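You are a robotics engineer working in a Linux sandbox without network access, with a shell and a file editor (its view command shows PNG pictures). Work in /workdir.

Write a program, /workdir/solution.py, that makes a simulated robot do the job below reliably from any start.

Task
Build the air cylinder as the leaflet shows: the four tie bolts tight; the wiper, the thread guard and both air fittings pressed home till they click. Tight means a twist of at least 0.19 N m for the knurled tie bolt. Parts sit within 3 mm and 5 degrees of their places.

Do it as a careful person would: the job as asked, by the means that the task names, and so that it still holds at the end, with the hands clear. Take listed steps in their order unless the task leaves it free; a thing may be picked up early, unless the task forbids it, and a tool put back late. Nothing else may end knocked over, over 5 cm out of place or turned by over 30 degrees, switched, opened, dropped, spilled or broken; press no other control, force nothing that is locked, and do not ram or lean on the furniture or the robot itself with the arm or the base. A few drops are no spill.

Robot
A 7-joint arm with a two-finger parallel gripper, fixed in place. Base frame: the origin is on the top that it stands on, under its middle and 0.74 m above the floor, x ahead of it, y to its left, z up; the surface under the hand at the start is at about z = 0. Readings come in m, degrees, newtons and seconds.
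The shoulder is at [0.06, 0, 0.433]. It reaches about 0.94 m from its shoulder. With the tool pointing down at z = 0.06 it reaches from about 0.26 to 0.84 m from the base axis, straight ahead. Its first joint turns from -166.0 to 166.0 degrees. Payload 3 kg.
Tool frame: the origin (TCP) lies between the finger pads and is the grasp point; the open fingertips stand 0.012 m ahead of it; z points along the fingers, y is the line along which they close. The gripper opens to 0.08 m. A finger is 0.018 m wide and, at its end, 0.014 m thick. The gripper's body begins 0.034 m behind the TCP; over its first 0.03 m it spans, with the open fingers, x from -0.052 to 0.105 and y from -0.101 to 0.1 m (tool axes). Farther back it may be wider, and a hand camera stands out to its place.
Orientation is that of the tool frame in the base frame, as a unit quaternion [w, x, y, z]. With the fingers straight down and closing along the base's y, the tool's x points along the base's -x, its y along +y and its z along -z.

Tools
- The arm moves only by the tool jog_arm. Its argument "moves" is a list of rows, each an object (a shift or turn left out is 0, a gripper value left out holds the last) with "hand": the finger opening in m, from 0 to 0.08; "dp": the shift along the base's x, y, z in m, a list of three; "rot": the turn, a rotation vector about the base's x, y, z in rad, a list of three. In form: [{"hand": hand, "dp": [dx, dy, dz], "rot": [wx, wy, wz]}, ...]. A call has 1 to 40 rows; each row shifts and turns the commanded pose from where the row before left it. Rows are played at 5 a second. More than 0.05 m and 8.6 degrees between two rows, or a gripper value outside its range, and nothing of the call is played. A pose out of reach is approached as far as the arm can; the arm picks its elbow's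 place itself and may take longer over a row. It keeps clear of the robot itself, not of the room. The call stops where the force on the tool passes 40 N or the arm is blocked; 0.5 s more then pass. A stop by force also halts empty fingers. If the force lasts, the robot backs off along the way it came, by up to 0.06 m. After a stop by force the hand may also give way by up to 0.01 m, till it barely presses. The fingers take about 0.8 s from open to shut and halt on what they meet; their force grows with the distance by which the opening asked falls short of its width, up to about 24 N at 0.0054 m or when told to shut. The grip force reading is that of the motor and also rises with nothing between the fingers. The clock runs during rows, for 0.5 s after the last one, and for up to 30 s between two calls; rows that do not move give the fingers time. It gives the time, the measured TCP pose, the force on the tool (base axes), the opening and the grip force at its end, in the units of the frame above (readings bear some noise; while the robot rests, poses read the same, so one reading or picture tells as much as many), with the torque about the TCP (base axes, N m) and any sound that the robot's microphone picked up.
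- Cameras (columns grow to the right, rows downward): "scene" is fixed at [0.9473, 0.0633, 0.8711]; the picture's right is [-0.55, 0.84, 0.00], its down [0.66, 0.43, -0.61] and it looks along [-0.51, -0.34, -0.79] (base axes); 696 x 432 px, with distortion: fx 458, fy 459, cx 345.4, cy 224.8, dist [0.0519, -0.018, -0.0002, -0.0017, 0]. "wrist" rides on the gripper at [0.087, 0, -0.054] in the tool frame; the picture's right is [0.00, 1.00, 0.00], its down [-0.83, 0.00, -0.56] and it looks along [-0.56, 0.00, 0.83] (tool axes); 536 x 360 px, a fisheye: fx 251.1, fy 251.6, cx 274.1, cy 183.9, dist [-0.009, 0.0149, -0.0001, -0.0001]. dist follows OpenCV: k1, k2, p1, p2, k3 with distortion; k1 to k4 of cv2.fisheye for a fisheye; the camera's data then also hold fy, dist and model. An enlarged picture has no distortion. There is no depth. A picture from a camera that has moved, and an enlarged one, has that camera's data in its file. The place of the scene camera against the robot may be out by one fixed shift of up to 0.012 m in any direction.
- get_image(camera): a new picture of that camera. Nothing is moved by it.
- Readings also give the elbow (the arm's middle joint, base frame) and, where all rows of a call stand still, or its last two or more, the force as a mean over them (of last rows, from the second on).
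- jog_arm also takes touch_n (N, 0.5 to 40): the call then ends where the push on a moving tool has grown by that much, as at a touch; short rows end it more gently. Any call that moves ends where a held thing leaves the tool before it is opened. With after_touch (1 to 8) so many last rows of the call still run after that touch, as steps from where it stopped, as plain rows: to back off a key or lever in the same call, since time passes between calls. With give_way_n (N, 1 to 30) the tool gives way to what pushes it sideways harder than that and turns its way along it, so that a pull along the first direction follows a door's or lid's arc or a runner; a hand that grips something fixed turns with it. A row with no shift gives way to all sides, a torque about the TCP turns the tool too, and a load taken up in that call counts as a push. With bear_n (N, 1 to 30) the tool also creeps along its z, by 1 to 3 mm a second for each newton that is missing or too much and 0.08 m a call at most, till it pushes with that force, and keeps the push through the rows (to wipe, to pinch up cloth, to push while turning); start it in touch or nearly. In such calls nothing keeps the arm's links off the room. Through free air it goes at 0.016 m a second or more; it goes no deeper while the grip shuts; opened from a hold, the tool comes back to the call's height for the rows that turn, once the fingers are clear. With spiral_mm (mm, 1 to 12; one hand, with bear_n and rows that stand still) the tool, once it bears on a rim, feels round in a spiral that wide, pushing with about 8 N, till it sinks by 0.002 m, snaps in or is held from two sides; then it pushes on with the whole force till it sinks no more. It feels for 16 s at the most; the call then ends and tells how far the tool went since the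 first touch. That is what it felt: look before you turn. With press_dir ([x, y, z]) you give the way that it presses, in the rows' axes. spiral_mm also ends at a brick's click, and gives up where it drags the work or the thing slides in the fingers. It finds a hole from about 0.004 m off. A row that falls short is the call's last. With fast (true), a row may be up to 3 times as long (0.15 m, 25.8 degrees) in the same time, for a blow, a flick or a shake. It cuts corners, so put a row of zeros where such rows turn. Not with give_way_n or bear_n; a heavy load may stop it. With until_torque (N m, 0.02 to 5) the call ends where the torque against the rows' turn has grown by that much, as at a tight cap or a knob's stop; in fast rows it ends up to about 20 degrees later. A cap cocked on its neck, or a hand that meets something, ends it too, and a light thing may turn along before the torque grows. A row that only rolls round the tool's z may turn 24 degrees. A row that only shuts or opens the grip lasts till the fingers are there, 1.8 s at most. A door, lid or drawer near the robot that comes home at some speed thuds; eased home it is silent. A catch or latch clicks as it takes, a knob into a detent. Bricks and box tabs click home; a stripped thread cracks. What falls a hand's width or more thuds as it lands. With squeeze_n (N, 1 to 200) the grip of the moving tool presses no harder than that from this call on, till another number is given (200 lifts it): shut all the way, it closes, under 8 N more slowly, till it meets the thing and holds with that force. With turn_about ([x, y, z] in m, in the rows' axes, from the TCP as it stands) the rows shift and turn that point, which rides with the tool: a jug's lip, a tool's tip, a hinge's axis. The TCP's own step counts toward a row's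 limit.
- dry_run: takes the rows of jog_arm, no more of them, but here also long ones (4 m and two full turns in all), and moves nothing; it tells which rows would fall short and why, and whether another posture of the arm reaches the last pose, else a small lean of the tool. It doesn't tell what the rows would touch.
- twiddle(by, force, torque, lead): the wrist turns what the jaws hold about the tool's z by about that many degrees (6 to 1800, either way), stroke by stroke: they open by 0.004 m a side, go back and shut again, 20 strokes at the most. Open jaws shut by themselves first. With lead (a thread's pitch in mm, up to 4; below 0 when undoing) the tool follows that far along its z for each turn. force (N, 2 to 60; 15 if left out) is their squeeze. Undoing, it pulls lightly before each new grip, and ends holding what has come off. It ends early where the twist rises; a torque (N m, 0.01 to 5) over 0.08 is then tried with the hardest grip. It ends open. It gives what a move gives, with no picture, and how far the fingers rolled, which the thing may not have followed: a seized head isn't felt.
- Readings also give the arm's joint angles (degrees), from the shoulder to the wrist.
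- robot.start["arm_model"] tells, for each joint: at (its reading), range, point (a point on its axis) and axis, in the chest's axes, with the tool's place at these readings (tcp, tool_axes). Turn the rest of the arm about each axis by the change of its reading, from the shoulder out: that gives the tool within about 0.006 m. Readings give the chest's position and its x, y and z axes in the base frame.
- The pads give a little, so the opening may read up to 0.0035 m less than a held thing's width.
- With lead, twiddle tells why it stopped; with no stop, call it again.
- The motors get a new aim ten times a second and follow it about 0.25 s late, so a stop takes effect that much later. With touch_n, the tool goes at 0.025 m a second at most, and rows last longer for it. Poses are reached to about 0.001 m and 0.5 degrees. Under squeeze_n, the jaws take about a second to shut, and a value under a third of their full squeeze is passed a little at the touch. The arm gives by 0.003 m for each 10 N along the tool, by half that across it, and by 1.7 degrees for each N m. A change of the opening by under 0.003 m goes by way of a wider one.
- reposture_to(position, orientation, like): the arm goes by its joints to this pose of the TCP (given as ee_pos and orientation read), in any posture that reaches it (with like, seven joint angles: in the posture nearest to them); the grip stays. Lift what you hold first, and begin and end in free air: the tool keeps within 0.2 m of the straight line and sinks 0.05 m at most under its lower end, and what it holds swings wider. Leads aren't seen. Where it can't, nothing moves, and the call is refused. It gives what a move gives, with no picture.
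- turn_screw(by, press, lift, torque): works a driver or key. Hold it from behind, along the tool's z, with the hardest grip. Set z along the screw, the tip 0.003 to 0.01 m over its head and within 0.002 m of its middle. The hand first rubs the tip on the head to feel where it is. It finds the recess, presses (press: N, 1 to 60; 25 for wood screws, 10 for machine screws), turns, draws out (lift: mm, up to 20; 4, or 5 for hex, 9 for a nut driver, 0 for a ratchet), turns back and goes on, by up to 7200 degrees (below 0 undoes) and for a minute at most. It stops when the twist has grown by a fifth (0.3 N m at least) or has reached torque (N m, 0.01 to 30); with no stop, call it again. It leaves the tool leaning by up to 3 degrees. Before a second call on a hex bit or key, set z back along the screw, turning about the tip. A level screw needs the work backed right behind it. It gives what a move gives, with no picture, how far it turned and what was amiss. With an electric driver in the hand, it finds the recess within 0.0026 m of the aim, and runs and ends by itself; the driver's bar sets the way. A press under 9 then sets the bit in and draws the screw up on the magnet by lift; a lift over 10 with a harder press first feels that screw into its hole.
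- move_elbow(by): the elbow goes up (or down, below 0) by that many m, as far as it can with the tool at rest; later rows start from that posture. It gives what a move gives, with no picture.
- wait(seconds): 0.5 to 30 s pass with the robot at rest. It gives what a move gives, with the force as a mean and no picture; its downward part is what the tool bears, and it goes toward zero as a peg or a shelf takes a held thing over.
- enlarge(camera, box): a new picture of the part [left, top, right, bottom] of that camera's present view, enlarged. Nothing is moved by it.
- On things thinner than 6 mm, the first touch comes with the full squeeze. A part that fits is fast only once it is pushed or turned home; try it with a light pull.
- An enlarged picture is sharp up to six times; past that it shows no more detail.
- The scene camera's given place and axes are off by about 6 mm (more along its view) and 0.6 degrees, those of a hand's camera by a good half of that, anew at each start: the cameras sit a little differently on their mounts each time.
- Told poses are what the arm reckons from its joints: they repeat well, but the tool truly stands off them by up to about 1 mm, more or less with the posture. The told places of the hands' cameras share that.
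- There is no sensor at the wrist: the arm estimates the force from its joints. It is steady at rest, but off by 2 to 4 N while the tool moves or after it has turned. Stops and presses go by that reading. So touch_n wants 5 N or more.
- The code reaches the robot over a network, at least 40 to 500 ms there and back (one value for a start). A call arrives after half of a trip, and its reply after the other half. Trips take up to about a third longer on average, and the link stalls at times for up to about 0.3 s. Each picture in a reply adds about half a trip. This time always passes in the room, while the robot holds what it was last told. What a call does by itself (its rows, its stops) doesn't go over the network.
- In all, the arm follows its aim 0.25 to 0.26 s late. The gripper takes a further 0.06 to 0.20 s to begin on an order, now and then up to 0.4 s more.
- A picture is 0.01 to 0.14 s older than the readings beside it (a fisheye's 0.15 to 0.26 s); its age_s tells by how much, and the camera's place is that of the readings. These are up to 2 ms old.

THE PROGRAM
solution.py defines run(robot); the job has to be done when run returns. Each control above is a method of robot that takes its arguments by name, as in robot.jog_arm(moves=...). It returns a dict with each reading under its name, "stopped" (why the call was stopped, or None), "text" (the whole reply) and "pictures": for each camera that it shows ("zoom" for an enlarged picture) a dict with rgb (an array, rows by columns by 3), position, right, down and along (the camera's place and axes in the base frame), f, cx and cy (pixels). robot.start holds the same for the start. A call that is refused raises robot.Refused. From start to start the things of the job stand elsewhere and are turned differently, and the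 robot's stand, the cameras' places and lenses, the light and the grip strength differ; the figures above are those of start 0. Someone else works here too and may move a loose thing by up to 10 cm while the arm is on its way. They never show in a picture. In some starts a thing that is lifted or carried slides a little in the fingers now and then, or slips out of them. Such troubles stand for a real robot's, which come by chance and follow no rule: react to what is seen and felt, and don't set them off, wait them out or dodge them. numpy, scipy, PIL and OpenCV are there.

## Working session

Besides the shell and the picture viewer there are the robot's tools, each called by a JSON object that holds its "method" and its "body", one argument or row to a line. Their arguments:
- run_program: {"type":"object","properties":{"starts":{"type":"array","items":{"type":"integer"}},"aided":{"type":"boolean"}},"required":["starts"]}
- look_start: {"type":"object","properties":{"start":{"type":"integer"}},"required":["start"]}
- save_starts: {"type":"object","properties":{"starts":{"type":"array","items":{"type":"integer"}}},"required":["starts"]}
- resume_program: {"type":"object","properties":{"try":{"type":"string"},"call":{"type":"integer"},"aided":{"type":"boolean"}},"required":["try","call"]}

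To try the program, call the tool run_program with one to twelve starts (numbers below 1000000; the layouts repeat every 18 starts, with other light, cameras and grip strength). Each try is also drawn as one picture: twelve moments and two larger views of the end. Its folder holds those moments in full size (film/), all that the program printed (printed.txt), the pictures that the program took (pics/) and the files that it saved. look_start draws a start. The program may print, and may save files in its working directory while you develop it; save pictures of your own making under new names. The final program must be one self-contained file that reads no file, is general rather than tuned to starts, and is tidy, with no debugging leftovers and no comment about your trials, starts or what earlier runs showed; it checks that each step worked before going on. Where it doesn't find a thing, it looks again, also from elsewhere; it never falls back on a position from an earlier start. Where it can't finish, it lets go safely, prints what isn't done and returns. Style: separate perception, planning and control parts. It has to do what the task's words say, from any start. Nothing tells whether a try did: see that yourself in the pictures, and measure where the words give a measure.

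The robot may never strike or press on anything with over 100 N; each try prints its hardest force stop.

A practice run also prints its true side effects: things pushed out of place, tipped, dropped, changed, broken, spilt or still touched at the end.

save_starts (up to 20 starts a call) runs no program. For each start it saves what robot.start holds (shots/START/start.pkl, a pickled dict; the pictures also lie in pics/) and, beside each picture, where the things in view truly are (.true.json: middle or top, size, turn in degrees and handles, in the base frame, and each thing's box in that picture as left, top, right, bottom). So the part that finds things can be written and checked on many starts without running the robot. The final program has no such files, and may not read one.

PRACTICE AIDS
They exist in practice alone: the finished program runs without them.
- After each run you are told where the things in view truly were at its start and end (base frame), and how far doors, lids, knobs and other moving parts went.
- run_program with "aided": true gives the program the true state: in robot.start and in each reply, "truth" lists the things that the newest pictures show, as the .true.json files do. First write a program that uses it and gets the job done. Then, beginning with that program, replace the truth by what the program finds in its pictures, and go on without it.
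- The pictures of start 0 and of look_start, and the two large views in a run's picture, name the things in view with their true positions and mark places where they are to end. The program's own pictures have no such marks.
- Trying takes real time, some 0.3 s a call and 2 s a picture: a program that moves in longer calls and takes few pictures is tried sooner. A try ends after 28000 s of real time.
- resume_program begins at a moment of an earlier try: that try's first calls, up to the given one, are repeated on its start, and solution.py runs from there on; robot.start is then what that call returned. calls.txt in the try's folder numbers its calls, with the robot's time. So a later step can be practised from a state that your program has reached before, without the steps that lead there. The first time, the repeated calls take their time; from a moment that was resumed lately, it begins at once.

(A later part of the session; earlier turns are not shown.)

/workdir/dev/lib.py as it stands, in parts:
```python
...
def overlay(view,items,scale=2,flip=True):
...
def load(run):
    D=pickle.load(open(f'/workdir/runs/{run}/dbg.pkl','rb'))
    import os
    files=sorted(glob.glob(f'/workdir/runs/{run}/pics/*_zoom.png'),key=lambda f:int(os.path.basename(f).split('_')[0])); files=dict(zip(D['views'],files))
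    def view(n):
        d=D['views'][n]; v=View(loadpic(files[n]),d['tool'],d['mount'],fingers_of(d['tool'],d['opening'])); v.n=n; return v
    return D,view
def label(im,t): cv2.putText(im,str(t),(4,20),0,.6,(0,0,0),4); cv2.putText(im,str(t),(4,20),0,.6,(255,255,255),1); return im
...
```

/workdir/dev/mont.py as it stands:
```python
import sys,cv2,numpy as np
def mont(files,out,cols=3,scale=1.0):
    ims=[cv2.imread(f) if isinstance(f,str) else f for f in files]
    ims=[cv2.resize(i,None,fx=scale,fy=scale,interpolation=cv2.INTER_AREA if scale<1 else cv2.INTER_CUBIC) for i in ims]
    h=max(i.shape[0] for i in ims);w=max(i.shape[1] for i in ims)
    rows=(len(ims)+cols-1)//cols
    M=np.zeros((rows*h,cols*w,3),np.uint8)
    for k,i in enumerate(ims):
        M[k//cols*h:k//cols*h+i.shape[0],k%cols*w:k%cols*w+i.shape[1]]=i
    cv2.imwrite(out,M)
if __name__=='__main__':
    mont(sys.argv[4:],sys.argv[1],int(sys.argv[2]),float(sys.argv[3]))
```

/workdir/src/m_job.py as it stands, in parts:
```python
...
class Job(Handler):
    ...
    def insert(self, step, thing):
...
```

{"method": "run_program", "body": {
  "starts": [0,3],
  "aided": true
}}

```text
start 0: the program ran to its end; ended at 890 s after 493 calls; force stops 0; side effects: cy yellow on the floor; picture: runs/009_start0/film.png
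truly, at the start (base frame, m): barrel seal middle [0.505, -0.178, 0.012], turned -179.0 degrees; yellow end stop middle [0.591, -0.311, 0.007], turned 67.0 degrees; cylinder barrel middle [0.395, -0.448, 0.045], turned -4.0 degrees; piston rod middle [0.784, -0.301, 0.075], turned -168.0 degrees; sensor ring middle [0.671, -0.472, 0.005], turned 78.0 degrees; stroke spacer middle [0.506, -0.079, 0.009], turned 67.0 degrees; bumper ring middle [0.73, -0.228, 0.005], turned -95.0 degrees; cylinder head middle [0.359, -0.16, 0.021], turned -158.0 degrees; bronze rod bush middle [-0.008, -0.422, 0.014], turned -109.0 degrees; knurled tie bolt middle [0.26, -0.41, 0.077], turned -167.0 degrees; knurled tie bolt middle [0.199, -0.423, 0.077], turned -167.0 degrees; knurled tie bolt middle [0.143, -0.437, 0.077], turned -167.0 degrees; knurled tie bolt middle [0.082, -0.45, 0.077], turned -167.0 degrees; rod wiper middle [0.18, -0.267, 0.009], turned 95.0 degrees; red thread guard middle [0.507, -0.46, 0.01], turned -45.0 degrees; green air fitting middle [0.217, -0.359, 0.045], turned -167.0 degrees
truly, at the end (base frame, m): cylinder barrel middle [0.43, -0.33, 0.076], turned -27.0 degrees; cylinder head middle [0.413, -0.33, 0.139], turned -180.0 degrees; knurled tie bolt middle [0.217, -0.465, 0.008], turned 112.0 degrees; knurled tie bolt middle [0.464, -0.296, 0.096], turned 141.0 degrees; knurled tie bolt middle [0.367, -0.376, 0.013], turned 74.0 degrees; knurled tie bolt middle [0.464, -0.368, 0.104], turned 45.0 degrees; rod wiper middle [0.431, -0.33, 0.181], turned 119.0 degrees; red thread guard middle [0.433, -0.331, 0.2], turned -41.0 degrees; green air fitting middle [0.215, -0.359, 0.045], turned -167.0 degrees; yellow air fitting middle [-0.05, -0.156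, 0.009], turned 134.0 degrees; bolt stand middle [0.163, -0.402, 0.02], turned -168.0 degrees; air cylinder leaflet middle [0.381, -0.629, 0.133], turned 175.0 degrees
stroke spacer something has been moved
rod wiper it is not where it was seen
Traceback (most recent call last):
  File "solution.py", line 1367, in run
    try: _run(_Spy(robot))
         ~~~~^^^^^^^^^^^^^
  File "solution.py", line 1326, in run
    Job(robot).run()
    ~~~~~~~~~~~~~~^^
  File "solution.py", line 1322, in run
    self.insert(step, thing)
    ~~~~~~~~~~~^^^^^^^^^^^^^
  File "solution.py", line 1267, in insert
    way = self.set_out(space, filter(None, stances))
  File "solution.py", line 1107, in set_out
    self.arm.expect(down[0].pose, self.arm.swing(down[0]))
    ~~~~~~~~~~~~~~~^^^^^^^^^^^^^^^^^^^^^^^^^^^^^^^^^^^^^^^
  File "solution.py", line 1069, in expect
    raise Setback(f"the arm fell short ({stopped or 'out of reach'})")
<run_path>.Setback: the arm fell short (the held thing left the tool; the commanded pose is now the measured one)

start 3: the program ran to its end; ended at 1054 s after 409 calls; force stops 3, the hardest at 40 N; side effects: none; picture: runs/009_start3/film.png
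truly, at the start (base frame, m): barrel seal middle [0.28, 0.506, 0.012], turned -105.0 degrees; yellow end stop middle [0.193, 0.373, 0.007], turned 66.0 degrees; cylinder barrel middle [0.448, 0.533, 0.045], turned -180.0 degrees; piston rod middle [0.515, 0.664, 0.075], turned -62.0 degrees; sensor ring middle [0.415, 0.645, 0.005], turned -3.0 degrees; stroke spacer middle [0.484, 0.321, 0.009], turned 133.0 degrees; bumper ring middle [0.185, 0.633, 0.005], turned 137.0 degrees; cylinder head middle [0.468, 0.227, 0.021], turned -3.0 degrees; bronze rod bush middle [0.179, 0.261, 0.014], turned -71.0 degrees; knurled tie bolt middle [0.438, 0.131, 0.077], turned -92.0 degrees; knurled tie bolt middle [0.435, 0.068, 0.077], turned -92.0 degrees; knurled tie bolt middle [0.434, 0.011, 0.077], turned -92.0 degrees; knurled tie bolt middle [0.431, -0.052, 0.077], turned -92.0 degrees; rod wiper middle [0.61, -0.015, 0.009], turned -60.0 degrees; red thread guard middle [0.156, 0.447, 0.01], turned 180.0 degrees; green air fitting middle [0.377, 0.102, 0.045], turned -92.0 degrees
truly, at the end (base frame, m): cylinder barrel middle [0.33, 0.33, 0.076], turned 150.0 degrees; piston rod middle [0.331, 0.33, 0.111], turned -78.0 degrees; cylinder head middle [0.329, 0.312, 0.139], turned -90.0 degrees; bronze rod bush middle [0.179, 0.261, 0.014], turned -71.0 degrees; knurled tie bolt middle [0.551, 0.113, 0.008], turned -129.0 degrees; knurled tie bolt middle [0.487, 0.153, 0.008], turned -163.0 degrees; knurled tie bolt middle [0.296, 0.296, 0.099], turned -25.0 degrees; knurled tie bolt middle [0.296, 0.364, 0.096], turned -159.0 degrees; rod wiper middle [0.61, -0.015, 0.009], turned -60.0 degrees; red thread guard middle [0.156, 0.447, 0.01], turned 180.0 degrees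; green air fitting middle [0.377, 0.102, 0.045], turned -92.0 degrees; yellow air fitting middle [0.373, -0.018, 0.045], turned -92.0 degrees; seal rest middle [0.28, 0.506, 0.005], turned -105.0 degrees; air cylinder leaflet middle [0.662, 0.393, 0.133], turned -90.0 degrees; bolt stand middle [0.405, 0.041, 0.02], turned -92.0 degrees
bronze rod bush the arm fell short (stopped in row 8: the force on the tool passed its limit at 40 N (the readings are from after the stop); the commanded pose is now the measured one)
bronze rod bush the arm fell short (stopped in row 8: the force on the tool passed its limit at 40 N (the readings are from after the stop); the commanded pose is now the measured one)
bronze rod bush the arm fell short (stopped in row 8: the force on the tool passed its limit at 40 N (the readings are from after the stop); the commanded pose is now the measured one)
Traceback (most recent call last):
  File "solution.py", line 1367, in run
    try: _run(_Spy(robot))
         ~~~~^^^^^^^^^^^^^
  File "solution.py", line 1326, in run
    Job(robot).run()
    ~~~~~~~~~~~~~~^^
  File "solution.py", line 1322, in run
    self.insert(step, thing)
    ~~~~~~~~~~~^^^^^^^^^^^^^
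  File "solution.py", line 1271, in insert
    self.measure_hold()
    ~~~~~~~~~~~~~~~~~^^
  File "solution.py", line 1220, in measure_hold
    shape = self.held.kind.shape
            ^^^^^^^^^^^^^^
AttributeError: 'NoneType' object has no attribute 'kind'
```

```bash
cd /workdir && cat > dev/lg.sh <<'E'
#!/bin/sh
# usage: lg.sh run from to
sed -n "/===== $2/,/===== $3/p" /workdir/runs/$1/log.txt | grep -v -e ' enlarge ' -e ' wait ' | sed -e 's/; the commanded pose is now the measured one//g; s/ (the readings are from after the stop)//g; s/jog_arm/jog/; s/reposture_to /swing/; s/, /,/g; s/\(\.[0-9][0-9]\)[0-9]\+/\1/g; s/ STOPPED<[^>]*>/ !/; s/ t=[0-9.]*//; s/ g=[-0-9.]*//' | cut -c1-${4:-260}
E
chmod +x dev/lg.sh; dev/lg.sh 009_start0 'yellow end' 'piston rod'; grep -v '^[0-9]' runs/009_start0/log.txt | sed 's/\(\.[0-9][0-9]\)[0-9]\+/\1/g; s/  */ /g' | sed -n '/piston rod/,/tie bolt/p' | tr '\n' ';' | sed 's/=====/\n/g'
```

```text
    ===== yellow end stop
45 swing -> p=[592.1,-310.7,187.4] F=[0.0,-2.0,1.7] w=79.9
48 jog n=5 dp=[-0.4,-0.1,-136.3] -> p=[591.8,-310.7,50.4] F=[-0.8,-2.4,0.6] w=79.9
    close look 0.77 [ 0.06 -0.73  0.77] 0.0 pitch 0
50 jog touch_n=8 n=2 dp=[0.1,-0.8,-28.4] hand=44.0 -> p=[591.6,-311.4,21.9] F=[0.4,0.6,-0.8] w=44.0
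51 jog n=2 dp=[0.3,-0.1,0.1] -> p=[591.8,-311.5,22.0] F=[0.9,0.3,-0.7] w=44.0
52 jog n=2 dp=[0.1,0.0,0.0] -> p=[591.7,-311.4,21.9] F=[1.5,0.4,-0.5] w=44.0
53 jog n=2 dp=[0.2,-0.1,0.1] -> p=[591.6,-312.1,22.7] F=[1.0,0.3,-0.6] w=44.0
54 jog n=2 dp=[0.3,0.6,-0.7] -> p=[592.1,-311.1,21.2] F=[1.0,1.0,-0.4] w=44.0
55 jog n=2 dp=[0.0,0.0,0.0] hand=0.0 -> p=[592.2,-311.2,21.4] F=[0.6,0.7,0.4] w=28.6
56 jog n=2 dp=[0.0,0.0,8.0] -> p=[592.4,-311.2,29.7] F=[0.6,0.5,-0.9] w=28.6
57 jog n=6 dp=[0.0,0.0,166.7] -> p=[592.3,-311.3,196.2] F=[1.7,0.3,0.1] w=28.6
58 swing -> p=[430.7,-330.7,196.5] F=[-0.5,1.0,-0.5] w=28.6
59 jog n=5 dp=[0.1,-0.3,-123.1] -> p=[430.7,-330.8,72.8] F=[0.4,0.7,-0.4] w=28.6
    hold 0.77 [-0.22  0.15 -0.43] [ 0.05  0.35 -0.01]
    mate 0.69 0.74 [-0.18  0.1   0.5 ] -0.08
62 jog touch_n=8 n=4 dp=[-0.4,0.2,-21.8] -> p=[430.7,-331.0,51.0] F=[0.3,0.0,0.8] w=28.6
    gate [ 0.41 -0.37  7.53] 0.16
63 jog n=2 dp=[-0.4,0.4,-0.5] -> p=[430.3,-330.3,51.1] F=[0.4,0.4,1.1] w=28.6
64 jog n=2 dp=[0.0,-0.3,-0.6] -> p=[429.4,-330.9,49.9] F=[0.0,0.5,1.1] w=28.6
65 jog n=2 dp=[0.9,0.3,0.6] -> p=[431.1,-330.7,50.3] F=[-0.7,-0.3,0.4] w=28.6
66 jog n=2 dp=[-0.8,0.1,0.2] -> p=[430.1,-330.6,50.7] F=[0.0,0.0,0.6] w=28.6
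    settled [-0.3  -0.04  7.23] 0.26
67 jog touch_n=7 n=3 dp=[0.2,0.0,-2.7] -> p=[430.0,-330.6,48.6] F=[-0.2,-0.4,1.7] w=28.4
    down [-0.34 -0.03  5.13] 0.15
68 jog n=2 dp=[0.0,0.0,0.0] hand=37.0 -> p=[427.0,-331.6,48.7] F=[-8.5,-0.6,5.0] w=35.6
69 jog n=3 dp=[0.0,0.0,30.0] -> p=[430.7,-330.1,78.1] F=[0.8,-1.3,-0.4] w=37.4
70 jog n=2 dp=[0.0,0.0,0.0] hand=80.0 -> p=[430.7,-330.1,78.0] F=[0.8,-1.3,-0.4] w=79.9
    seated 0.76 0.80 [ 0.52 -0.03  0.43] 22.43 0.0
    ===== barrel seal
72 jog n=4 dp=[0.0,0.0,109.5] -> p=[430.3,-330.1,187.8] F=[-0.3,-0.1,-1.4] w=79.9
73 swing -> p=[506.9,-177.7,187.0] F=[1.1,0.5,-0.6] w=79.9
76 jog n=5 dp=[-0.1,-0.2,-135.6] -> p=[506.9,-178.3,51.0] F=[0.7,0.3,-0.4] w=79.9
    close look 0.75 [-0.72 -0.43  0.76] 0.0 pitch 0
78 jog touch_n=8 n=2 dp=[-0.9,-0.1,-27.5] hand=70.4 -> p=[506.1,-178.2,23.4] F=[-0.9,-0.4,0.5] w=70.0
79 jog n=2 dp=[0.0,0.0,0.0] hand=0.0 -> p=[506.2,-178.3,23.4] F=[-0.2,0.4,0.2] w=55.2
80 jog n=2 dp=[0.0,0.0,8.0] -> p=[506.0,-178.3,32.0] F=[-0.2,0.0,0.0] w=55.2
81 jog n=5 dp=[0.0,0.0,156.4] -> p=[505.1,-178.5,188.2] F=[-0.7,-0.3,-0.1] w=55.2
82 swing -> p=[430.5,-331.4,188.7] F=[-0.4,-0.1,-0.3] w=55.2
83 jog n=4 dp=[0.2,0.3,-114.3] -> p=[430.8,-331.3,73.5] F=[-0.5,-0.6,0.2] w=55.2
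    hold 0.71 [-0.06  0.17 -0.74] [-0.09  0.06  0.  ]
    mate 0.69 0.83 [-0.01 -0.2   0.16] -0.07
86 jog touch_n=8 n=4 dp=[-0.3,0.0,-22.2] -> p=[430.9,-330.5,52.1] F=[-0.3,-0.5,0.2] w=55.2
    gate [ 0.3   0.75 12.28] 0.32
87 jog n=2 dp=[-0.4,-0.8,-1.3] -> p=[430.1,-331.4,51.1] F=[-0.4,0.2,-0.4] w=55.2
88 jog n=2 dp=[0.4,0.1,-0.3] -> p=[430.1,-331.5,50.1] F=[0.3,-0.1,0.3] w=55.2
89 jog n=2 dp=[0.4,0.2,0.7] -> p=[431.5,-331.4,51.1] F=[-0.1,-0.8,0.5] w=55.2
90 jog n=2 dp=[-1.0,0.1,-0.3] -> p=[430.5,-331.2,50.8] F=[0.2,0.1,0.4] w=55.2
    settled [ 0.03  0.02 10.99] 0.35
91 jog touch_n=7 n=3 dp=[0.0,-0.1,-3.0] -> p=[430.3,-331.2,48.8] F=[-0.2,0.6,3.2] w=55.2
    down [-0.26  0.06  8.98] 0.16
92 jog n=2 dp=[0.0,0.0,0.0] hand=63.4 -> p=[430.5,-331.1,48.7] F=[-0.1,0.8,2.6] w=63.1
93 jog n=3 dp=[0.0,0.0,30.0] -> p=[430.4,-331.1,77.9] F=[-0.6,0.0,-0.8] w=63.1
94 jog n=2 dp=[0.0,0.0,0.0] hand=80.0 -> p=[430.4,-331.2,77.8] F=[-0.3,0.1,-1.0] w=79.9
    seated 0.56 0.82 [-0.14 -0.18  0.86] 27.85 0.0
    ===== piston rod
 
 piston rod; close look 0.68 [ 0.06 -0.61 0.79] 0.0 pitch 0; hold 0.71 [ 0.26 -0.12 -0.71] [0.13 0.55 0.01]; mate 0.71 0.79 [-0.04 0.04 0.27] -0.09; gate [-0.33 0.32 2.05] 0.14; settled [ 0.61 -0.74 1.15] 0.12; down [-0.14 -0.47 0.36] 0.30; seated 0.69 1.0 [-0.76 -0.74 0.3 ] 36.29 0.0; 
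 sensor ring; close look 0.61 [-0.46 -1.35 1.34] 0.0 pitch 0; hold 0.69 [ 0.08 0.09 -0.77] [0.04 0.09 0. ]; mate 0.71 0.92 [0.17 0.32 0.25] 0.0; gate [ -0.32 0.35 118.32] 0.13; settled [ -0.53 0.39 116.82] 0.21; down [ 0.38 0.25 85.42] 0.13; seated 0.72 0.76 [ 0.57 -0.1 0.2 ] 56.50 0.0; 
 stroke spacer; close look 0.82 [-0.79 0.44 0.83] 0.0 pitch 0; hold 0.67 [ 0.08 0.17 -0.88] [ 0.01 0.19 -0. ]; mate 0.67 0.89 [0.09 0.24 0.35] 0.0; gate [ 0.01 0.2 109.12] 0.23; settled [ 0.04 0.24 108.23] 0.28; down [ 0.01 -0.5 71.42] 0.23; seated 0.82 0.70 [0.38 0.54 0.9 ] 66.20 0.0; 
 bumper ring; close look 0.76 [-0.52 -0.16 0.89] 0.0 pitch 0; hold 0.69 [-0.28 0.2 -0.78] [-0.21 -0.06 0. ]; mate 0.70 0.85 [0.24 0.22 0.41] 0.0; gate [ 0.45 -0.2 91.67] 0.40; settled [-0.52 -0.35 90.57] 0.08; down [-0.52 -0.55 58.07] 0.08; seated 0.77 0.73 [0.52 0.16 0.86] 84.15 0.0; 
 cylinder barrel; close look 0.72 [0.2 0.85 1.02] 0.0 pitch -52; hold 0.60 [0.26 0.19 0.26] [-0.07 0.19 -0.17]; mate 0.77 0.52 [ 0.06 0.47 -0.66] -0.04; gate [-0.3 1.48 27.91] 0.40; settled [ 0.9 0.4 26.8] 0.34; gate [-0.47 0.32 6.9 ] 0.38; settled [-0.04 0.03 6.9 ] 0.22; down [-0.17 0.24 0.71] 0.48; seated 0.55 0.85 [ 0.01 0.35 -2.34] 29.05 0.0; 
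 cylinder head; close look 0.70 [-0.94 -0.12 0.14] 0.0 pitch 0; hold 0.74 [ 0.18 0.16 -0.1 ] [-0.35 0.24 -0.24]; mate 0.81 0.67 [0.01 0.3 0.19] -0.05; gate [ 0.55 0.04 59.31] 0.44; settled [-0.03 -0.43 59.11] 0.38; gate [ 0.15 -0.41 9.11] 0.39; settled [0.07 0.03 8.91] 0.17; down [ 0.49 -0.27 0.31] 0.29; seated 0.71 0.93 [0.21 0.38 0.92] 115.32 359.56; 
 tie bolt;
```

View /workdir/runs/009_start0/film.png

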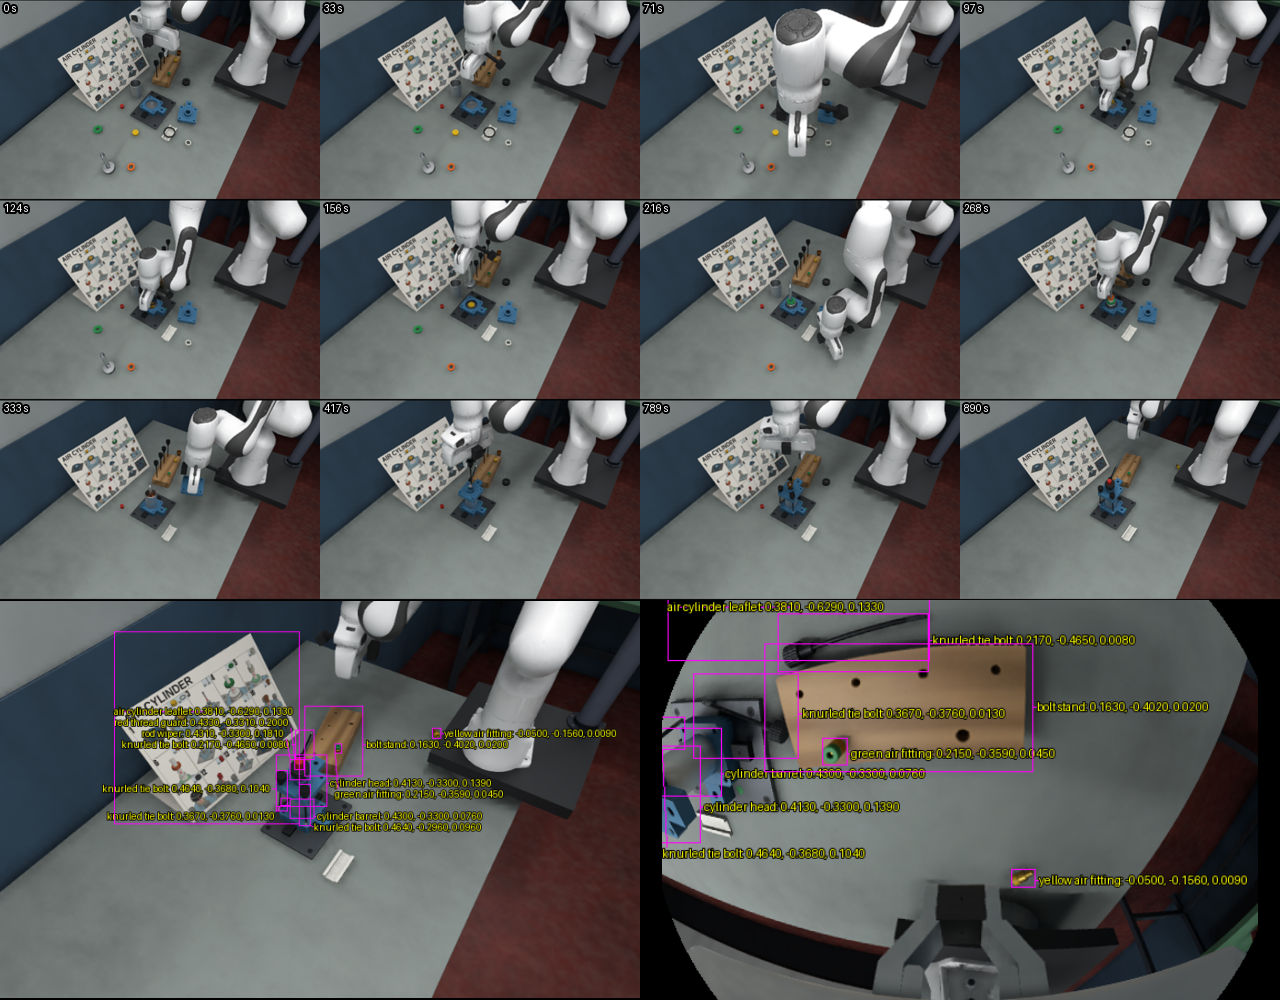

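```bash
cd /workdir && dev/lg.sh 009_start0 'tie bolt' 'bronze' 330 | grep -v -E '^[0-9]+ jog n=[0-9]+ dp=[^h]*$' 
```

```text
    ===== tie bolt
266 swing -> p=[262.7,-412.0,186.4] F=[0.8,-0.6,-0.2] w=79.9
    close look 0.66 [-5.68 -3.23 -0.06] 5.12 pitch 0
270 jog touch_n=8 n=2 dp=[-1.3,-0.8,-37.9] hand=38.8 -> p=[262.0,-412.4,148.5] F=[0.5,0.1,0.5] w=38.8
275 jog n=2 dp=[0.0,0.0,0.0] hand=0.0 -> p=[262.2,-413.6,148.4] F=[-0.1,-0.6,0.3] w=23.7
278 swing -> p=[396.4,-365.3,354.1] F=[0.4,0.1,-1.6] w=23.7
    hold 0.73 [ 0.69 -1.11  0.75] [0.48 0.83 0.01]
    mate 0.67 0.95 [-0.11 -0.24 -0.1 ] 0.00
282 jog touch_n=8 n=4 dp=[0.4,1.0,-21.6] -> p=[396.9,-364.0,287.4] F=[-1.0,1.5,-0.6] w=23.7
    gate [  0.65  -0.27 117.47] 0.31
    settled [ -0.02   0.83 116.67] 0.47
287 jog touch_n=8 n=12 dp=[0.3,0.3,-102.6] -> p=[397.1,-364.8,282.9] F=[0.6,-0.9,-1.1] w=23.7 ! | stopped in row 2: the force on the tool changed by as much as was asked; the commanded pose now lies on the row's line,as far along as the tool got
288 jog touch_n=7 n=40 dp=[-0.1,0.8,-117.0] -> p=[396.7,-364.4,282.9] F=[0.7,-0.5,1.2] w=23.7 ! | stopped in row 3: the force on the tool changed by as much as was asked; the commanded pose now lies on the row's line,as far along as the tool got
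    down [  0.13   0.48 112.97] 0.40
289 twiddle by=1800 torque=0.25 lead=1.0 -> p=[396.5,-364.4,279.3] F=[1.7,3.3,0.9] w=0.0 ! | heard: thud | fingers rolled: 0.0 | strokes: 0 | stopped: the grip shut on nothing
290 jog n=2 dp=[0.0,0.0,0.0] hand=31.8 -> p=[396.5,-364.4,279.3] F=[1.4,3.4,1.0] w=32.1
292 jog n=2 dp=[0.0,0.0,0.0] hand=80.0 -> p=[396.2,-364.4,312.0] F=[0.3,3.2,-0.1] w=79.9
    seated 0.12 0.80 [ 0.44 -0.41 -6.21] 19.11 0.0
    ===== tie bolt
294 swing -> p=[198.5,-425.3,186.6] F=[2.0,3.7,1.8] w=79.9
    close look 0.68 [ 4.78  7.83 -0.1 ] 2.26 pitch 0
298 jog touch_n=8 n=2 dp=[-0.7,0.4,-37.8] hand=38.8 -> p=[197.9,-424.7,149.1] F=[-0.5,0.1,-1.2] w=39.1
303 jog n=2 dp=[0.0,0.0,0.0] hand=0.0 -> p=[198.0,-424.8,149.6] F=[-0.3,-0.1,-1.5] w=24.2
306 swing -> p=[464.6,-297.6,355.3] F=[-1.0,0.5,-2.7] w=24.1
    hold 0.71 [ 0.55 -0.17  0.88] [0.11 0.85 0.01]
    mate 0.61 0.87 [ 0.14 -0.18 -0.33] 0.03
310 jog touch_n=8 n=4 dp=[-0.7,-3.1,-21.6] -> p=[465.3,-299.1,287.9] F=[1.1,0.0,-1.5] w=24.1
    gate [  0.    -0.73 117.33] 0.14
    settled [ -1.31  -0.07 116.43] 0.40
315 jog touch_n=8 n=12 dp=[0.6,0.2,-102.3] -> p=[465.2,-298.3,185.4] F=[0.9,-0.8,-0.6] w=23.9
    gate [ 0.31  0.02 14.83] 0.05
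    settled [-0.24  0.03 13.33] 0.18
320 jog touch_n=7 n=9 dp=[0.4,0.4,-17.3] -> p=[464.0,-297.9,176.0] F=[0.6,-0.2,0.7] w=23.7 ! | stopped in row 5: the force on the tool changed by as much as was asked; the commanded pose now lies on the row's line,as far along as the tool got
    down [-0.48  0.36  5.43] 0.19
321 twiddle by=1800 torque=0.25 lead=1.0 -> p=[464.4,-296.5,172.9] F=[-2.0,-3.1,1.8] w=37.7 | fingers rolled: 1150.0 | strokes: 7
322 twiddle by=1800 torque=0.25 lead=1.0 -> p=[464.5,-296.6,170.4] F=[-2.2,-3.9,0.9] w=37.7 | fingers rolled: 900.0 | strokes: 6
323 twiddle by=1800 torque=0.25 lead=1.0 -> p=[465.1,-296.8,172.8] F=[0.0,-0.8,1.3] w=37.9 ! | fingers rolled: 764.0 | strokes: 8 | stopped: the twist at the wrist rose to the torque asked for
324 jog n=2 dp=[0.0,0.0,0.0] hand=31.8 -> p=[465.1,-296.8,172.8] F=[-0.1,-0.7,1.3] w=32.1
326 jog n=2 dp=[0.0,0.0,0.0] hand=80.0 -> p=[464.8,-296.5,205.2] F=[-1.1,-2.0,0.5] w=79.9
    seated 0.69 0.37 [ 0.02  0.4  -2.38] 22.94 0.0
    ===== tie bolt
329 swing -> p=[146.0,-440.3,224.1] F=[-1.6,-2.1,0.7] w=79.9
    close look 0.64 [ 6.44  0.35 -0.4 ] 0.83 pitch 0
334 jog touch_n=8 n=2 dp=[-1.5,0.2,-37.4] hand=38.8 -> p=[144.6,-438.8,149.3] F=[0.2,0.6,-0.1] w=38.6
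339 jog n=2 dp=[0.0,0.0,0.0] hand=0.0 -> p=[145.3,-439.8,149.4] F=[0.0,0.1,-0.6] w=23.9
342 swing -> p=[398.6,-296.7,354.6] F=[1.7,1.0,-0.5] w=23.9
    hold 0.65 [-4.19  0.01  1.39] [ 0.   -0.91  0.  ]
    mate 0.39 0.83 [0.54 0.69 2.01] -359.27
346 jog touch_n=8 n=4 dp=[-1.5,0.1,-21.0] -> p=[396.4,-296.3,289.2] F=[0.7,1.0,-1.7] w=23.9
    gate [  0.47   0.81 118.05] 0.26
    settled [  0.17  -1.04 117.35] 0.33
351 jog touch_n=8 n=12 dp=[-0.2,0.2,-103.2] -> p=[396.4,-297.2,286.3] F=[-0.4,0.0,1.8] w=23.9 ! | stopped in row 2: the force on the tool changed by as much as was asked; the commanded pose now lies on the row's line,as far along as the tool got
352 jog touch_n=7 n=40 dp=[-0.2,0.7,-119.1] -> p=[396.4,-296.0,285.6] F=[-0.2,0.2,-0.8] w=23.9 ! | stopped in row 3: the force on the tool changed by as much as was asked; the commanded pose now lies on the row's line,as far along as the tool got
    down [ -0.12  -0.34 114.45] 0.35
353 twiddle by=1800 torque=0.25 lead=1.0 -> p=[397.1,-296.1,282.4] F=[0.2,1.0,0.5] w=0.8 ! | heard: thud | fingers rolled: 140.0 | strokes: 2 | stopped: the grip shut on nothing
354 jog n=2 dp=[0.0,0.0,0.0] hand=31.8 -> p=[397.1,-296.1,282.4] F=[0.5,0.8,0.5] w=31.8
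356 jog n=2 dp=[0.0,0.0,0.0] hand=80.0 -> p=[396.9,-296.1,315.4] F=[0.2,0.9,-0.1] w=79.7
    seated 0.09 0.71 [-0.28  0.45 -2.82] 22.50 0.0
    ===== tie bolt
358 swing -> p=[81.8,-451.4,187.2] F=[1.2,-1.0,0.6] w=79.7
    close look 0.61 [ 2.33  2.68 -0.32] 1.00 pitch 0
362 jog touch_n=8 n=2 dp=[-1.8,-1.9,-37.7] hand=38.8 -> p=[80.0,-452.8,149.3] F=[-1.7,1.0,0.6] w=38.6
367 jog n=2 dp=[0.0,0.0,0.0] hand=0.0 -> p=[80.6,-453.5,149.6] F=[-1.5,0.8,-0.4] w=23.9
370 swing -> p=[464.8,-365.5,370.2] F=[-1.2,2.1,-2.0] w=23.7
    hold 0.74 [-0.93  1.04  0.77] [-0.41  0.1  -0.01]
    mate 0.41 0.76 [-0.38  0.2   2.03] -0.42
374 jog touch_n=8 n=4 dp=[-2.0,-1.6,-22.1] -> p=[463.7,-365.2,288.1] F=[0.4,1.2,0.5] w=23.7
    gate [ -0.65  -0.33 117.38] 0.17
    settled [  0.04   1.38 117.  ] 0.61
379 jog touch_n=8 n=12 dp=[0.1,0.2,-102.9] -> p=[464.6,-365.3,265.8] F=[-0.9,0.4,-2.6] w=23.7 ! | stopped in row 4: the force on the tool changed by as much as was asked; the commanded pose now lies on the row's line,as far along as the tool got
380 jog touch_n=7 n=40 dp=[-0.5,0.1,-99.1] -> p=[464.6,-365.6,265.0] F=[1.4,0.1,-0.4] w=23.7 ! | stopped in row 3: the force on the tool changed by as much as was asked; the commanded pose now lies on the row's line,as far along as the tool got
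    down [ 0.64  1.18 94.3 ] 0.61
381 twiddle by=1800 torque=0.25 lead=1.0 -> p=[463.0,-365.2,261.6] F=[-0.1,0.8,0.2] w=0.0 ! | fingers rolled: 180.0 | strokes: 2 | stopped: the grip shut on nothing
382 jog n=2 dp=[0.0,0.0,0.0] hand=31.8 -> p=[463.0,-365.2,261.5] F=[0.0,0.8,0.2] w=32.1
384 jog n=2 dp=[0.0,0.0,0.0] hand=80.0 -> p=[462.8,-365.3,293.7] F=[0.3,0.6,1.5] w=79.9
    seated 0.21 0.58 [ 0.44 -0.97 -2.42] 22.90 0.0
    ===== bronze rod bush
```

```bash
cd /workdir && dev/lg.sh 009_start0 'bronze' 'zzz' 260 | grep -v -E '^[0-9]+ jog n=2 dp=[^h]*$' | head -62
```

```text
    ===== bronze rod bush
386 swing -> p=[-7.2,-424.0,97.8] F=[0.1,-0.1,0.4] w=79.9
    close look 0.60 [-0.71  1.23  0.42] 0.0 pitch 0
391 jog touch_n=8 n=2 dp=[-0.8,1.5,-32.8] hand=44.0 -> p=[-8.0,-422.8,32.5] F=[1.1,-0.3,-0.1] w=44.0
396 jog n=2 dp=[0.0,0.0,0.0] hand=0.0 -> p=[-8.7,-423.2,32.4] F=[1.5,0.4,0.4] w=29.4
398 jog n=7 dp=[0.0,0.0,218.0] -> p=[-8.6,-422.9,258.2] F=[0.5,0.8,-1.1] w=29.4
399 swing -> p=[430.2,-330.9,258.3] F=[1.3,1.0,-0.7] w=29.3
    hold 0.62 [ 0.19  0.15 -0.37] [-0.01  0.43 -0.01]
    mate 0.33 0.70 [ 0.02  0.25 -0.41] -0.45
403 jog touch_n=8 n=4 dp=[-0.0,-0.1,-23.5] -> p=[430.6,-331.3,206.7] F=[0.4,0.3,0.1] w=29.3
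    gate [ 0.14 -0.17 38.36] 0.18
    settled [-0.38  0.49 38.26] 0.20
408 jog touch_n=8 n=3 dp=[0.3,-0.5,-15.8] -> p=[430.6,-331.1,191.8] F=[0.0,-0.1,0.9] w=29.1 ! | stopped in row 3: the force on the tool changed by as much as was asked; the commanded pose now lies on the row's line,as far along as the tool got
409 jog touch_n=7 n=13 dp=[-0.2,-0.1,-27.5] -> p=[430.6,-331.1,191.5] F=[-0.2,-0.2,0.4] w=29.1 ! | stopped in row 3: the force on the tool changed by as much as was asked; the commanded pose now lies on the row's line,as far along as the tool got
    down [ 0.47  0.05 23.16] 0.41
410 jog n=2 dp=[0.0,0.0,0.0] hand=37.0 -> p=[430.6,-331.0,191.4] F=[-0.2,-0.3,-0.1] w=37.1
411 jog n=5 dp=[0.0,0.0,61.5] -> p=[430.5,-331.7,253.0] F=[-0.5,0.8,-1.6] w=37.1
412 jog n=2 dp=[0.0,0.0,0.0] hand=80.0 -> p=[430.5,-331.7,253.0] F=[-0.3,0.9,-1.6] w=79.7
    seated 0.16 0.66 [ 0.51 -0.59  1.6 ] 137.92 0.0
    ===== rod wiper
414 jog n=4 dp=[0.0,0.0,90.2] -> p=[429.8,-331.4,342.9] F=[-0.4,-0.5,-1.3] w=79.7
415 swing -> p=[187.8,-286.0,343.4] F=[0.3,-2.5,-0.3] w=79.7
418 jog n=8 dp=[-4.0,9.1,-265.5] -> p=[184.0,-276.6,77.7] F=[0.3,-1.4,-0.7] w=79.7
    close look 0.0 [0. 0. 0.] 0.0 pitch 0
422 jog n=8 dp=[4.3,-9.4,264.9] -> p=[188.3,-286.2,342.6] F=[-0.8,-2.7,0.3] w=79.7
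423 swing -> p=[181.8,-376.8,344.7] F=[-0.4,1.3,-2.4] w=79.7
424 jog n=3 dp=[0.1,0.4,-71.7] -> p=[182.4,-375.8,273.9] F=[-0.3,1.5,0.6] w=79.7
426 jog n=3 dp=[0.0,0.0,71.1] -> p=[182.0,-375.8,344.8] F=[1.3,0.6,-1.8] w=79.7
427 swing -> p=[187.3,-287.5,342.4] F=[0.6,1.2,-0.4] w=79.7
430 jog n=8 dp=[-3.9,9.5,-264.6] -> p=[183.7,-277.4,78.5] F=[-0.7,0.9,0.6] w=79.7
    close look 0.68 [-0.55  1.11  0.96] 0.0 pitch 0
433 jog touch_n=8 n=2 dp=[-0.1,1.5,-39.2] hand=58.0 -> p=[179.0,-267.9,15.5] F=[0.1,-0.6,-0.1] w=57.5
438 jog n=2 dp=[0.0,0.0,0.0] hand=0.0 -> p=[179.5,-267.8,15.5] F=[0.4,1.2,-1.1] w=42.1
441 jog n=9 dp=[4.1,-9.4,297.1] -> p=[187.3,-286.4,346.4] F=[0.6,0.0,-0.9] w=42.1
442 swing -> p=[431.3,-331.0,346.1] F=[0.0,-0.4,-0.8] w=42.1
443 jog n=5 dp=[-0.4,0.4,-132.8] -> p=[430.3,-330.4,213.9] F=[-0.3,1.1,-0.8] w=42.1
    hold 0.62 [ 0.81  0.17 -1.19] [ 0.22  0.4  -0.01]
    mate 0.30 0.45 [0.08 0.86 1.01] -0.32
446 jog touch_n=8 n=5 dp=[0.6,0.6,-39.8] -> p=[431.4,-330.4,188.4] F=[-0.1,0.4,2.1] w=42.1 ! | stopped in row 4: the force on the tool changed by as much as was asked; the commanded pose now lies on the row's line,as far along as the tool got
447 jog touch_n=7 n=13 dp=[-0.5,0.6,-28.8] -> p=[431.4,-331.1,188.5] F=[0.2,0.6,0.9] w=42.1 ! | stopped in row 3: the force on the tool changed by as much as was asked; the commanded pose now lies on the row's line,as far along as the tool got
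    down [ 0.54 -1.37 24.87] 0.40
448 jog touch_n=30 n=32 dp=[-0.5,1.3,-36.9] -> p=[431.4,-330.8,188.0] F=[-0.5,-1.3,2.8] w=42.1 ! | stopped in row 13: the force on the tool changed by as much as was asked; the commanded pose now lies on the row's line,as far along as the tool got
    pressed [ 0.4  -1.1  24.37] 0.62
449 jog n=2 dp=[0.0,0.0,0.0] hand=51.0 -> p=[430.6,-329.9,186.9] F=[-0.2,-1.6,-0.3] w=51.2
450 jog n=4 dp=[0.0,0.0,48.5] -> p=[430.8,-329.6,236.2] F=[-0.7,-2.4,-0.6] w=51.2
451 jog n=2 dp=[0.0,0.0,0.0] hand=80.0 -> p=[430.8,-329.6,236.1] F=[-0.6,-2.5,-0.7] w=79.9
    seated 0.12 0.71 [-0.31  0.21  4.26] 153.58 0.0
    ===== red thread guard
453 swing -> p=[509.7,-496.0,293.0] F=[-0.3,-1.9,-1.0] w=79.9
456 swing -> p=[512.3,-467.0,99.5] F=[-0.5,-1.9,-0.2] w=79.9
459 jog n=3 dp=[-0.0,0.2,-41.6] -> p=[512.3,-466.6,57.8] F=[0.2,-2.2,-0.5] w=79.9
    close look 0.80 [-0.81  0.9   0.06] 0.0 pitch 10
461 jog touch_n=8 n=2 dp=[-5.4,6.0,-38.4] hand=33.0 -> p=[507.0,-460.6,19.6] F=[0.0,1.4,0.0] w=33.2
466 jog n=2 dp=[0.0,0.0,0.0] hand=0.0 -> p=[506.6,-461.0,19.7] F=[-0.6,1.4,0.6] w=18.1
468 jog n=7 dp=[0.0,0.0,218.2] -> p=[506.3,-460.5,246.0] F=[0.1,1.4,-0.4] w=18.1
469 swing -> p=[432.0,-331.0,245.6] F=[0.3,1.2,-0.2] w=18.1
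    hold 0.61 [ 0.99  0.18 -1.1 ] [-0.04  0.32 -0.  ]
    mate 0.36 0.37 [-0.78  0.28  0.42] -0.09
473 jog touch_n=8 n=2 dp=[0.2,0.8,-9.4] -> p=[431.5,-331.2,209.8] F=[-0.1,-1.1,0.4] w=18.1 ! | stopped in row 2: the force on the tool changed by as much as was asked; the commanded pose now lies on the row's line,as far along as the tool got
474 jog touch_n=7 n=11 dp=[-0.7,0.8,-22.7] -> p=[431.3,-330.9,209.7] F=[-0.1,1.1,0.7] w=18.1 ! | stopped in row 3: the force on the tool changed by as much as was asked; the commanded pose now lies on the row's line,as far along as the tool got
    down [ 0.51 -0.61 18.59] 0.19
475 jog touch_n=30 n=27 dp=[-0.5,0.5,-30.6] -> p=[434.3,-333.0,208.4] F=[0.7,-1.8,1.9] w=18.2 ! | stopped in row 13: the force on the tool changed by as much as was asked; the commanded pose now lies on the row's line,as far along as the tool got
```

```bash
cd /workdir && sed -i 's/; the commanded pose is now the measured one\/\/g;/; the commanded pose[^|]*\/\/g; s\/stopped in row [0-9]*: the force on the tool changed by as much as was asked\/TOUCH\/g;/' dev/lg.sh && cat > dev/sum.sh <<'E'
#!/bin/sh
grep -v '^[0-9]' /workdir/runs/$1/log.txt | sed 's/\(\.[0-9][0-9]\)[0-9]\+/\1/g; s/  */ /g; s/\[ /[/g; s/ \]/]/g' | sed -n "/${2:-.}/,/${3:-zzz}/p" | tr '\n' ';' | sed 's/=====/\n/g'; echo
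E
chmod +x dev/sum.sh; dev/sum.sh 009_start3 'yellow end' Traceback; dev/lg.sh 009_start3 bronze zzz | head -8; grep twiddle runs/009_start3/log.txt | cut -c1-4,44-300; dev/lg.sh 009_start0 'yellow air' zzz | grep '^[0-9]' | tail -4; grep -E '^49[0-3]' runs/009_start0/calls.txt;  grep heard runs/009_start*/log.txt | sed 's/ .*heard/ heard/' | cut -c1-60
cat > dev/show.py <<'E'
import sys; sys.path.insert(0,'/workdir/dev')
from lib import *
# show.py cols scale run:n,n,n run:n ...   (n- = no overlay)
ims=[]
for a in sys.argv[3:]:
    run,ns=a.split(':'); D,view=load(run)
    for t in ns.split(','):
        n=min(k for k in D['views'] if k>=int(t.rstrip('-'))); best={}
        for m,name,pose,sup,sh in D['fits']:
            if m==n and name and sup>=best.get(name,(0,))[0]: best[name]=(sup,pose)
        items=[] if t.endswith('-') else [(globals()[k].shape,p) for k,(s,p) in best.items()]
        ims.append(label(overlay(view(n),items,float(sys.argv[2])),f"{n} "+' '.join(f'{k[:5]}{s:.2f}' for k,(s,p) in best.items())))
mont(ims,'/workdir/pics/a.png',int(sys.argv[1]),1)
E
python3 dev/show.py 3 .8 009_start0:269,280,281,401,402,413-
```

```text
 
 yellow end stop; close look 0.78 [0.26 -0.36 0.49] 0.0 pitch 0; hold 0.84 [0.82 -0.08 0.62] [0.26 0.3 -0.02]; mate 0.81 0.46 [0.17 0.24 0.26] -0.05; gate [-0.54 -0.49 8.02] 0.34; settled [-0.32 -0.79 6.92] 0.44; down [-0.68 0.98 4.52] 0.36; seated 0.85 0.52 [0.15 -0.06 0.58] 22.58 0.0; 
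 barrel seal; close look 0.77 [-0.72 -1.23 0.8] 0.0 pitch 0; hold 0.79 [1.3 -0.35 -1.88] [-0.39 0.35 0.01]; mate 0.75 0.59 [-0.25 -0.04 0.27] -0.21; gate [-0.27 0.29 11.31] 0.58; settled [-0.27 0.44 10.91] 0.27; down [-0.1 0.09 9.72] 0.49; seated 0.38 0.31 [0.16 -0.33 3.39] 30.39 0.0; 
 piston rod; close look 0.75 [-0.6 0.12 0.22] 0.0 pitch 10; hold 0.75 [-0.92 -0.05 1.09] [0.09 -1.33 -0.01]; mate 0.79 0.73 [-0.15 0.25 -0.21] -0.02; gate [-0.15 -0.44 2.99] 0.26; settled [-0.49 0.78 2.39] 0.45; down [0.76 0.74 -0.31] 0.23; seated 0.82 0.82 [-0.53 0.29 -0.29] 35.70 0.0; 
 sensor ring; close look 0.72 [0.17 0.04 0.55] 0.0 pitch 0; hold 0.84 [0.26 0.02 -0.87] [-0.05 0. 0.]; mate 0.83 0.91 [0.18 -0.25 0.59] 0.0; gate [-0.46 -0.08 118.07] 0.25; settled [-0.26 0.02 117.47] 0.25; down [-0.38 0.21 84.67] 0.26; seated 0.76 0.77 [-0.24 -0.04 0.68] 56.38 0.0; 
 stroke spacer; close look 0.89 [-0.38 0.18 0.54] 0.0 pitch 0; hold 0.57 [0.61 0.03 -0.13] [-0.19 1.46 0.]; mate 0.80 0.90 [-0.66 -0.45 0.57] 0.0; gate [-0.4 0.57 109.18] 0.35; settled [-0.13 0.12 108.17] 0.28; down [0.32 0.25 71.75] 0.38; seated 0.83 0.58 [-1.26 -0.88 0.9] 65.61 0.0; 
 bumper ring; close look 0.85 [-0.6 -1.4 1.] 0.0 pitch 0; hold 0.93 [-1.28 0. 0.3] [-0.01 0.53 -0.]; mate 0.83 0.83 [-0.61 -0.22 0.41] 0.0; gate [-0.85 -0.22 90.29] 0.12; settled [0.14 0.38 89.99] 0.07; down [0.14 0.48 58.29] 0.07; seated 0.80 0.73 [-0.82 -0.4 0.86] 83.56 0.0; 
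 cylinder barrel; close look 0.69 [0.37 0.06 0.79] 0.0 pitch -52; hold 0.62 [0.59 -0.26 -0.49] [-0.01 0.09 0.02]; mate 0.76 0.52 [0.53 1.09 -0.26] 0.03; gate [-0.5 -0.06 28.12] 0.19; settled [-0.7 0.54 26.32] 0.19; gate [-0.01 -0.43 7.21] 0.33; settled [0.7 0.13 6.43] 0.21; down [-0.1 -0.37 4.23] 0.21; seated 0.55 0.86 [0.38 0.9 1.83] 33.23 0.0; 
 cylinder head; close look 0.75 [0.5 -0.13 0.61] 0.0 pitch 0; hold 0.77 [-0.04 -0.06 -0.55] [-0.13 0.03 -0.02]; mate 0.81 0.65 [-0.08 0.15 -0.14] 0.01; gate [0.48 -0.46 59.09] 0.17; settled [-0.1 -0.18 58.79] 0.14; gate [0.4 0.02 9.99] 0.14; settled [-0.4 0.47 9.09] 0.18; down [0. 0.37 1.09] 0.18; seated 0.77 0.94 [-0.05 0.46 0.69] 115.08 0.05; 
 tie bolt; close look 0.54 [-2. -5.67 0.06] 3.82 pitch 0; hold 0.75 [-2.21 -1.18 0.07] [0.42 -0.66 0.02]; mate 0.73 0.96 [0.46 0.02 0.03] 0.04; gate [0.01 1.37 117.55] 0.49; settled [-0.9 0.37 116.95] 0.17; down [-0.4 0.67 113.65] 0.17; seated 0.14 0.78 [0.03 -0.27 -5.25] 19.83 0.0; 
 tie bolt; close look 0.70 [-0.69 6.54 0.2] 2.68 pitch 0; hold 0.73 [1.06 0.68 0.59] [-0.35 1.01 -0.]; mate 0.74 0.86 [0.66 -0.41 0.12] 0.03; gate [-0.86 0.09 116.94] 0.35; settled [-0.12 -0.16 117.43] 0.31; gate [0.65 0.11 13.82] 0.31; settled [0.06 -0.28 13.63] 0.19; down [-0.84 -0.28 5.03] 0.19; seated 0.60 0.74 [-0.13 -0.59 -2.04] 23.04 0.0; 
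 tie bolt; close look 0.73 [-0.51 -1.25 0.1] 2.76 pitch 0; hold 0.72 [3.57 0.02 -0.07] [-0.09 1.8 -0.01]; mate 0.40 0.78 [-0.4 -0.51 3.54] 0.80; gate [-0.48 0.58 116.97] 0.18; settled [-1.06 -0.21 116.87] 0.33; gate [0.2 -0.3 14.77] 0.18; settled [0.1 0.1 13.27] 0.18; down [0.58 -0.22 5.27] 0.30; seated 0.77 0.79 [0.24 -0.5 1.41] 26.50 0.0; 
 tie bolt; close look 0.57 [4.17 8.49 0.11] 2.90 pitch 0; hold 0.77 [0.08 1.09 -0.08] [-0.48 -1.24 -0.03]; mate 0.46 0.70 [-0.74 0.26 1.2] -0.12; gate [0.77 0.64 118.01] 0.27; settled [0.45 -1.29 116.85] 0.49; down [0.35 -0.19 116.55] 0.49; seated 0.11 0.65 [-0.54 -0.54 2.23] 27.32 0.0; 
 bronze rod bush;Traceback (most recent call last):;
    ===== bronze rod bush
390 jog n=2 dp=[0.0,0.0,26.6] -> p=[362.4,366.7,343.7] F=[0.3,0.0,1.1] w=79.7 | hardest press of base,trunk or arm so far: 46 N | stops so far: 2
391 swing -> p=[175.2,283.6,343.2] F=[-0.2,0.0,0.8] w=79.7 | hardest press of base,trunk or arm so far: 46 N | stops so far: 2
394 jog n=8 dp=[1.5,-10.0,-255.9] -> p=[176.4,273.0,103.5] F=[-0.4,1.2,1.8] w=79.7 STOPPED<stopped in row 8: the force on the tool passed its limit at 40 N| hardest press of base,trunk or arm so far: 46 N | stops so far: 3,the hardest at 40 N | stopped in row 
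395 jog n=2 dp=[-2.1,9.8,19.2] -> p=[174.6,283.5,122.8] F=[-0.6,3.7,-0.6] w=79.7 | hardest press of base,trunk or arm so far: 46 N | stops so far: 3,the hardest at 40 N
396 jog n=7 dp=[-2.3,9.1,220.3] -> p=[172.0,292.3,343.1] F=[-0.6,2.4,0.6] w=79.7 | hardest press of base,trunk or arm so far: 46 N | stops so far: 3,the hardest at 40 N
397 swing -> p=[176.2,283.6,343.2] F=[-1.3,1.6,0.0] w=79.7 | hardest press of base,trunk or arm so far: 46 N | stops so far: 3,the hardest at 40 N
400 jog n=8 dp=[1.1,-9.9,-255.9] -> p=[176.6,274.9,102.0] F=[-1.7,1.1,-0.2] w=79.7 STOPPED<stopped in row 8: the force on the tool passed its limit at 40 N| hardest press of base,trunk or arm so far: 46 N | stops so far: 4,the hardest at 40 N | stopped in row 
291  t=523.1 p=[363.4, 297.0, 279.6] F=[1.5, 3.4, -5.1] w=0.0 g=13.3 STOPPED<the grip shut on nothing> | heard: thud | hardest press of base, trunk or arm so far: 46 N | stops so far: 2 | fingers rolled: 0.0 | strokes: 0 | stopped: the grip shut on nothing
323  t=643.7 p=[295.8, 364.0, 173.0] F=[3.4, -4.0, 5.5] w=37.7 g=0.1 | hardest press of base, trunk or arm so far: 46 N | stops so far: 2 | fingers rolled: 1140.0 | strokes: 7
324  t=706.7 p=[295.9, 364.3, 172.7] F=[2.7, -4.5, 6.8] w=37.7 g=0.1 | hardest press of base, trunk or arm so far: 46 N | stops so far: 2 | fingers rolled: 900.0 | strokes: 6
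325  t=768.4 p=[296.1, 363.8, 171.4] F=[1.9, -2.8, 4.1] w=37.2 g=0.1 STOPPED<it turns too hard, or the strokes slip, at about 0.24 N m> | hardest press of base, trunk or arm so far: 46 N | stops so far: 2 | fingers rolled: 646.0 | strokes: 6 | stopped: it turns
354  t=878.1 p=[295.7, 296.2, 173.5] F=[-0.5, 0.4, -3.5] w=37.7 g=0.0 | hardest press of base, trunk or arm so far: 46 N | stops so far: 2 | fingers rolled: 910.0 | strokes: 6
355  t=938.9 p=[296.0, 296.7, 170.8] F=[-1.5, 3.3, -6.2] w=37.0 g=0.0 STOPPED<the twist at the wrist rose to the torque asked for> | hardest press of base, trunk or arm so far: 46 N | stops so far: 2 | fingers rolled: 461.0 | strokes: 7 | stopped: the twist at 
385  t=1006.2 p=[362.7, 367.2, 284.5] F=[-1.4, 1.5, 1.8] w=0.0 g=13.3 STOPPED<the grip shut on nothing> | heard: thud | hardest press of base, trunk or arm so far: 46 N | stops so far: 2 | fingers rolled: 120.0 | strokes: 2 | stopped: the grip shut on nothing
490 jog n=2 dp=[0.0,0.0,0.0] hand=0.0 -> p=[96.8,-385.5,58.3] F=[1.4,0.2,0.5] w=16.2
491 jog n=3 dp=[0.0,0.0,19.0] -> p=[96.5,-384.7,76.6] F=[0.0,0.1,0.5] w=16.2
492 jog n=5 dp=[0.0,0.0,143.7] -> p=[96.6,-384.6,220.6] F=[-1.3,0.2,0.8] w=0.0 | heard: thud
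493 swing -> p=[96.6,-384.7,220.4] F=[-1.2,0.4,1.2] w=0.0 STOPPED<the held thing left the tool| stopped: the held thing left the tool
490 886.2 s jog_arm
491 887.4 s jog_arm
492 889.2 s jog_arm
493 890.0 s reposture_to
runs/009_start0/log.txt:289 heard: thud | fingers rolled: 0.
runs/009_start0/log.txt:353 heard: thud | fingers rolled: 14
runs/009_start0/log.txt:492 heard: thud
runs/009_start3/log.txt:291 heard: thud | hardest press of b
runs/009_start3/log.txt:385 heard: thud | hardest press of b
```

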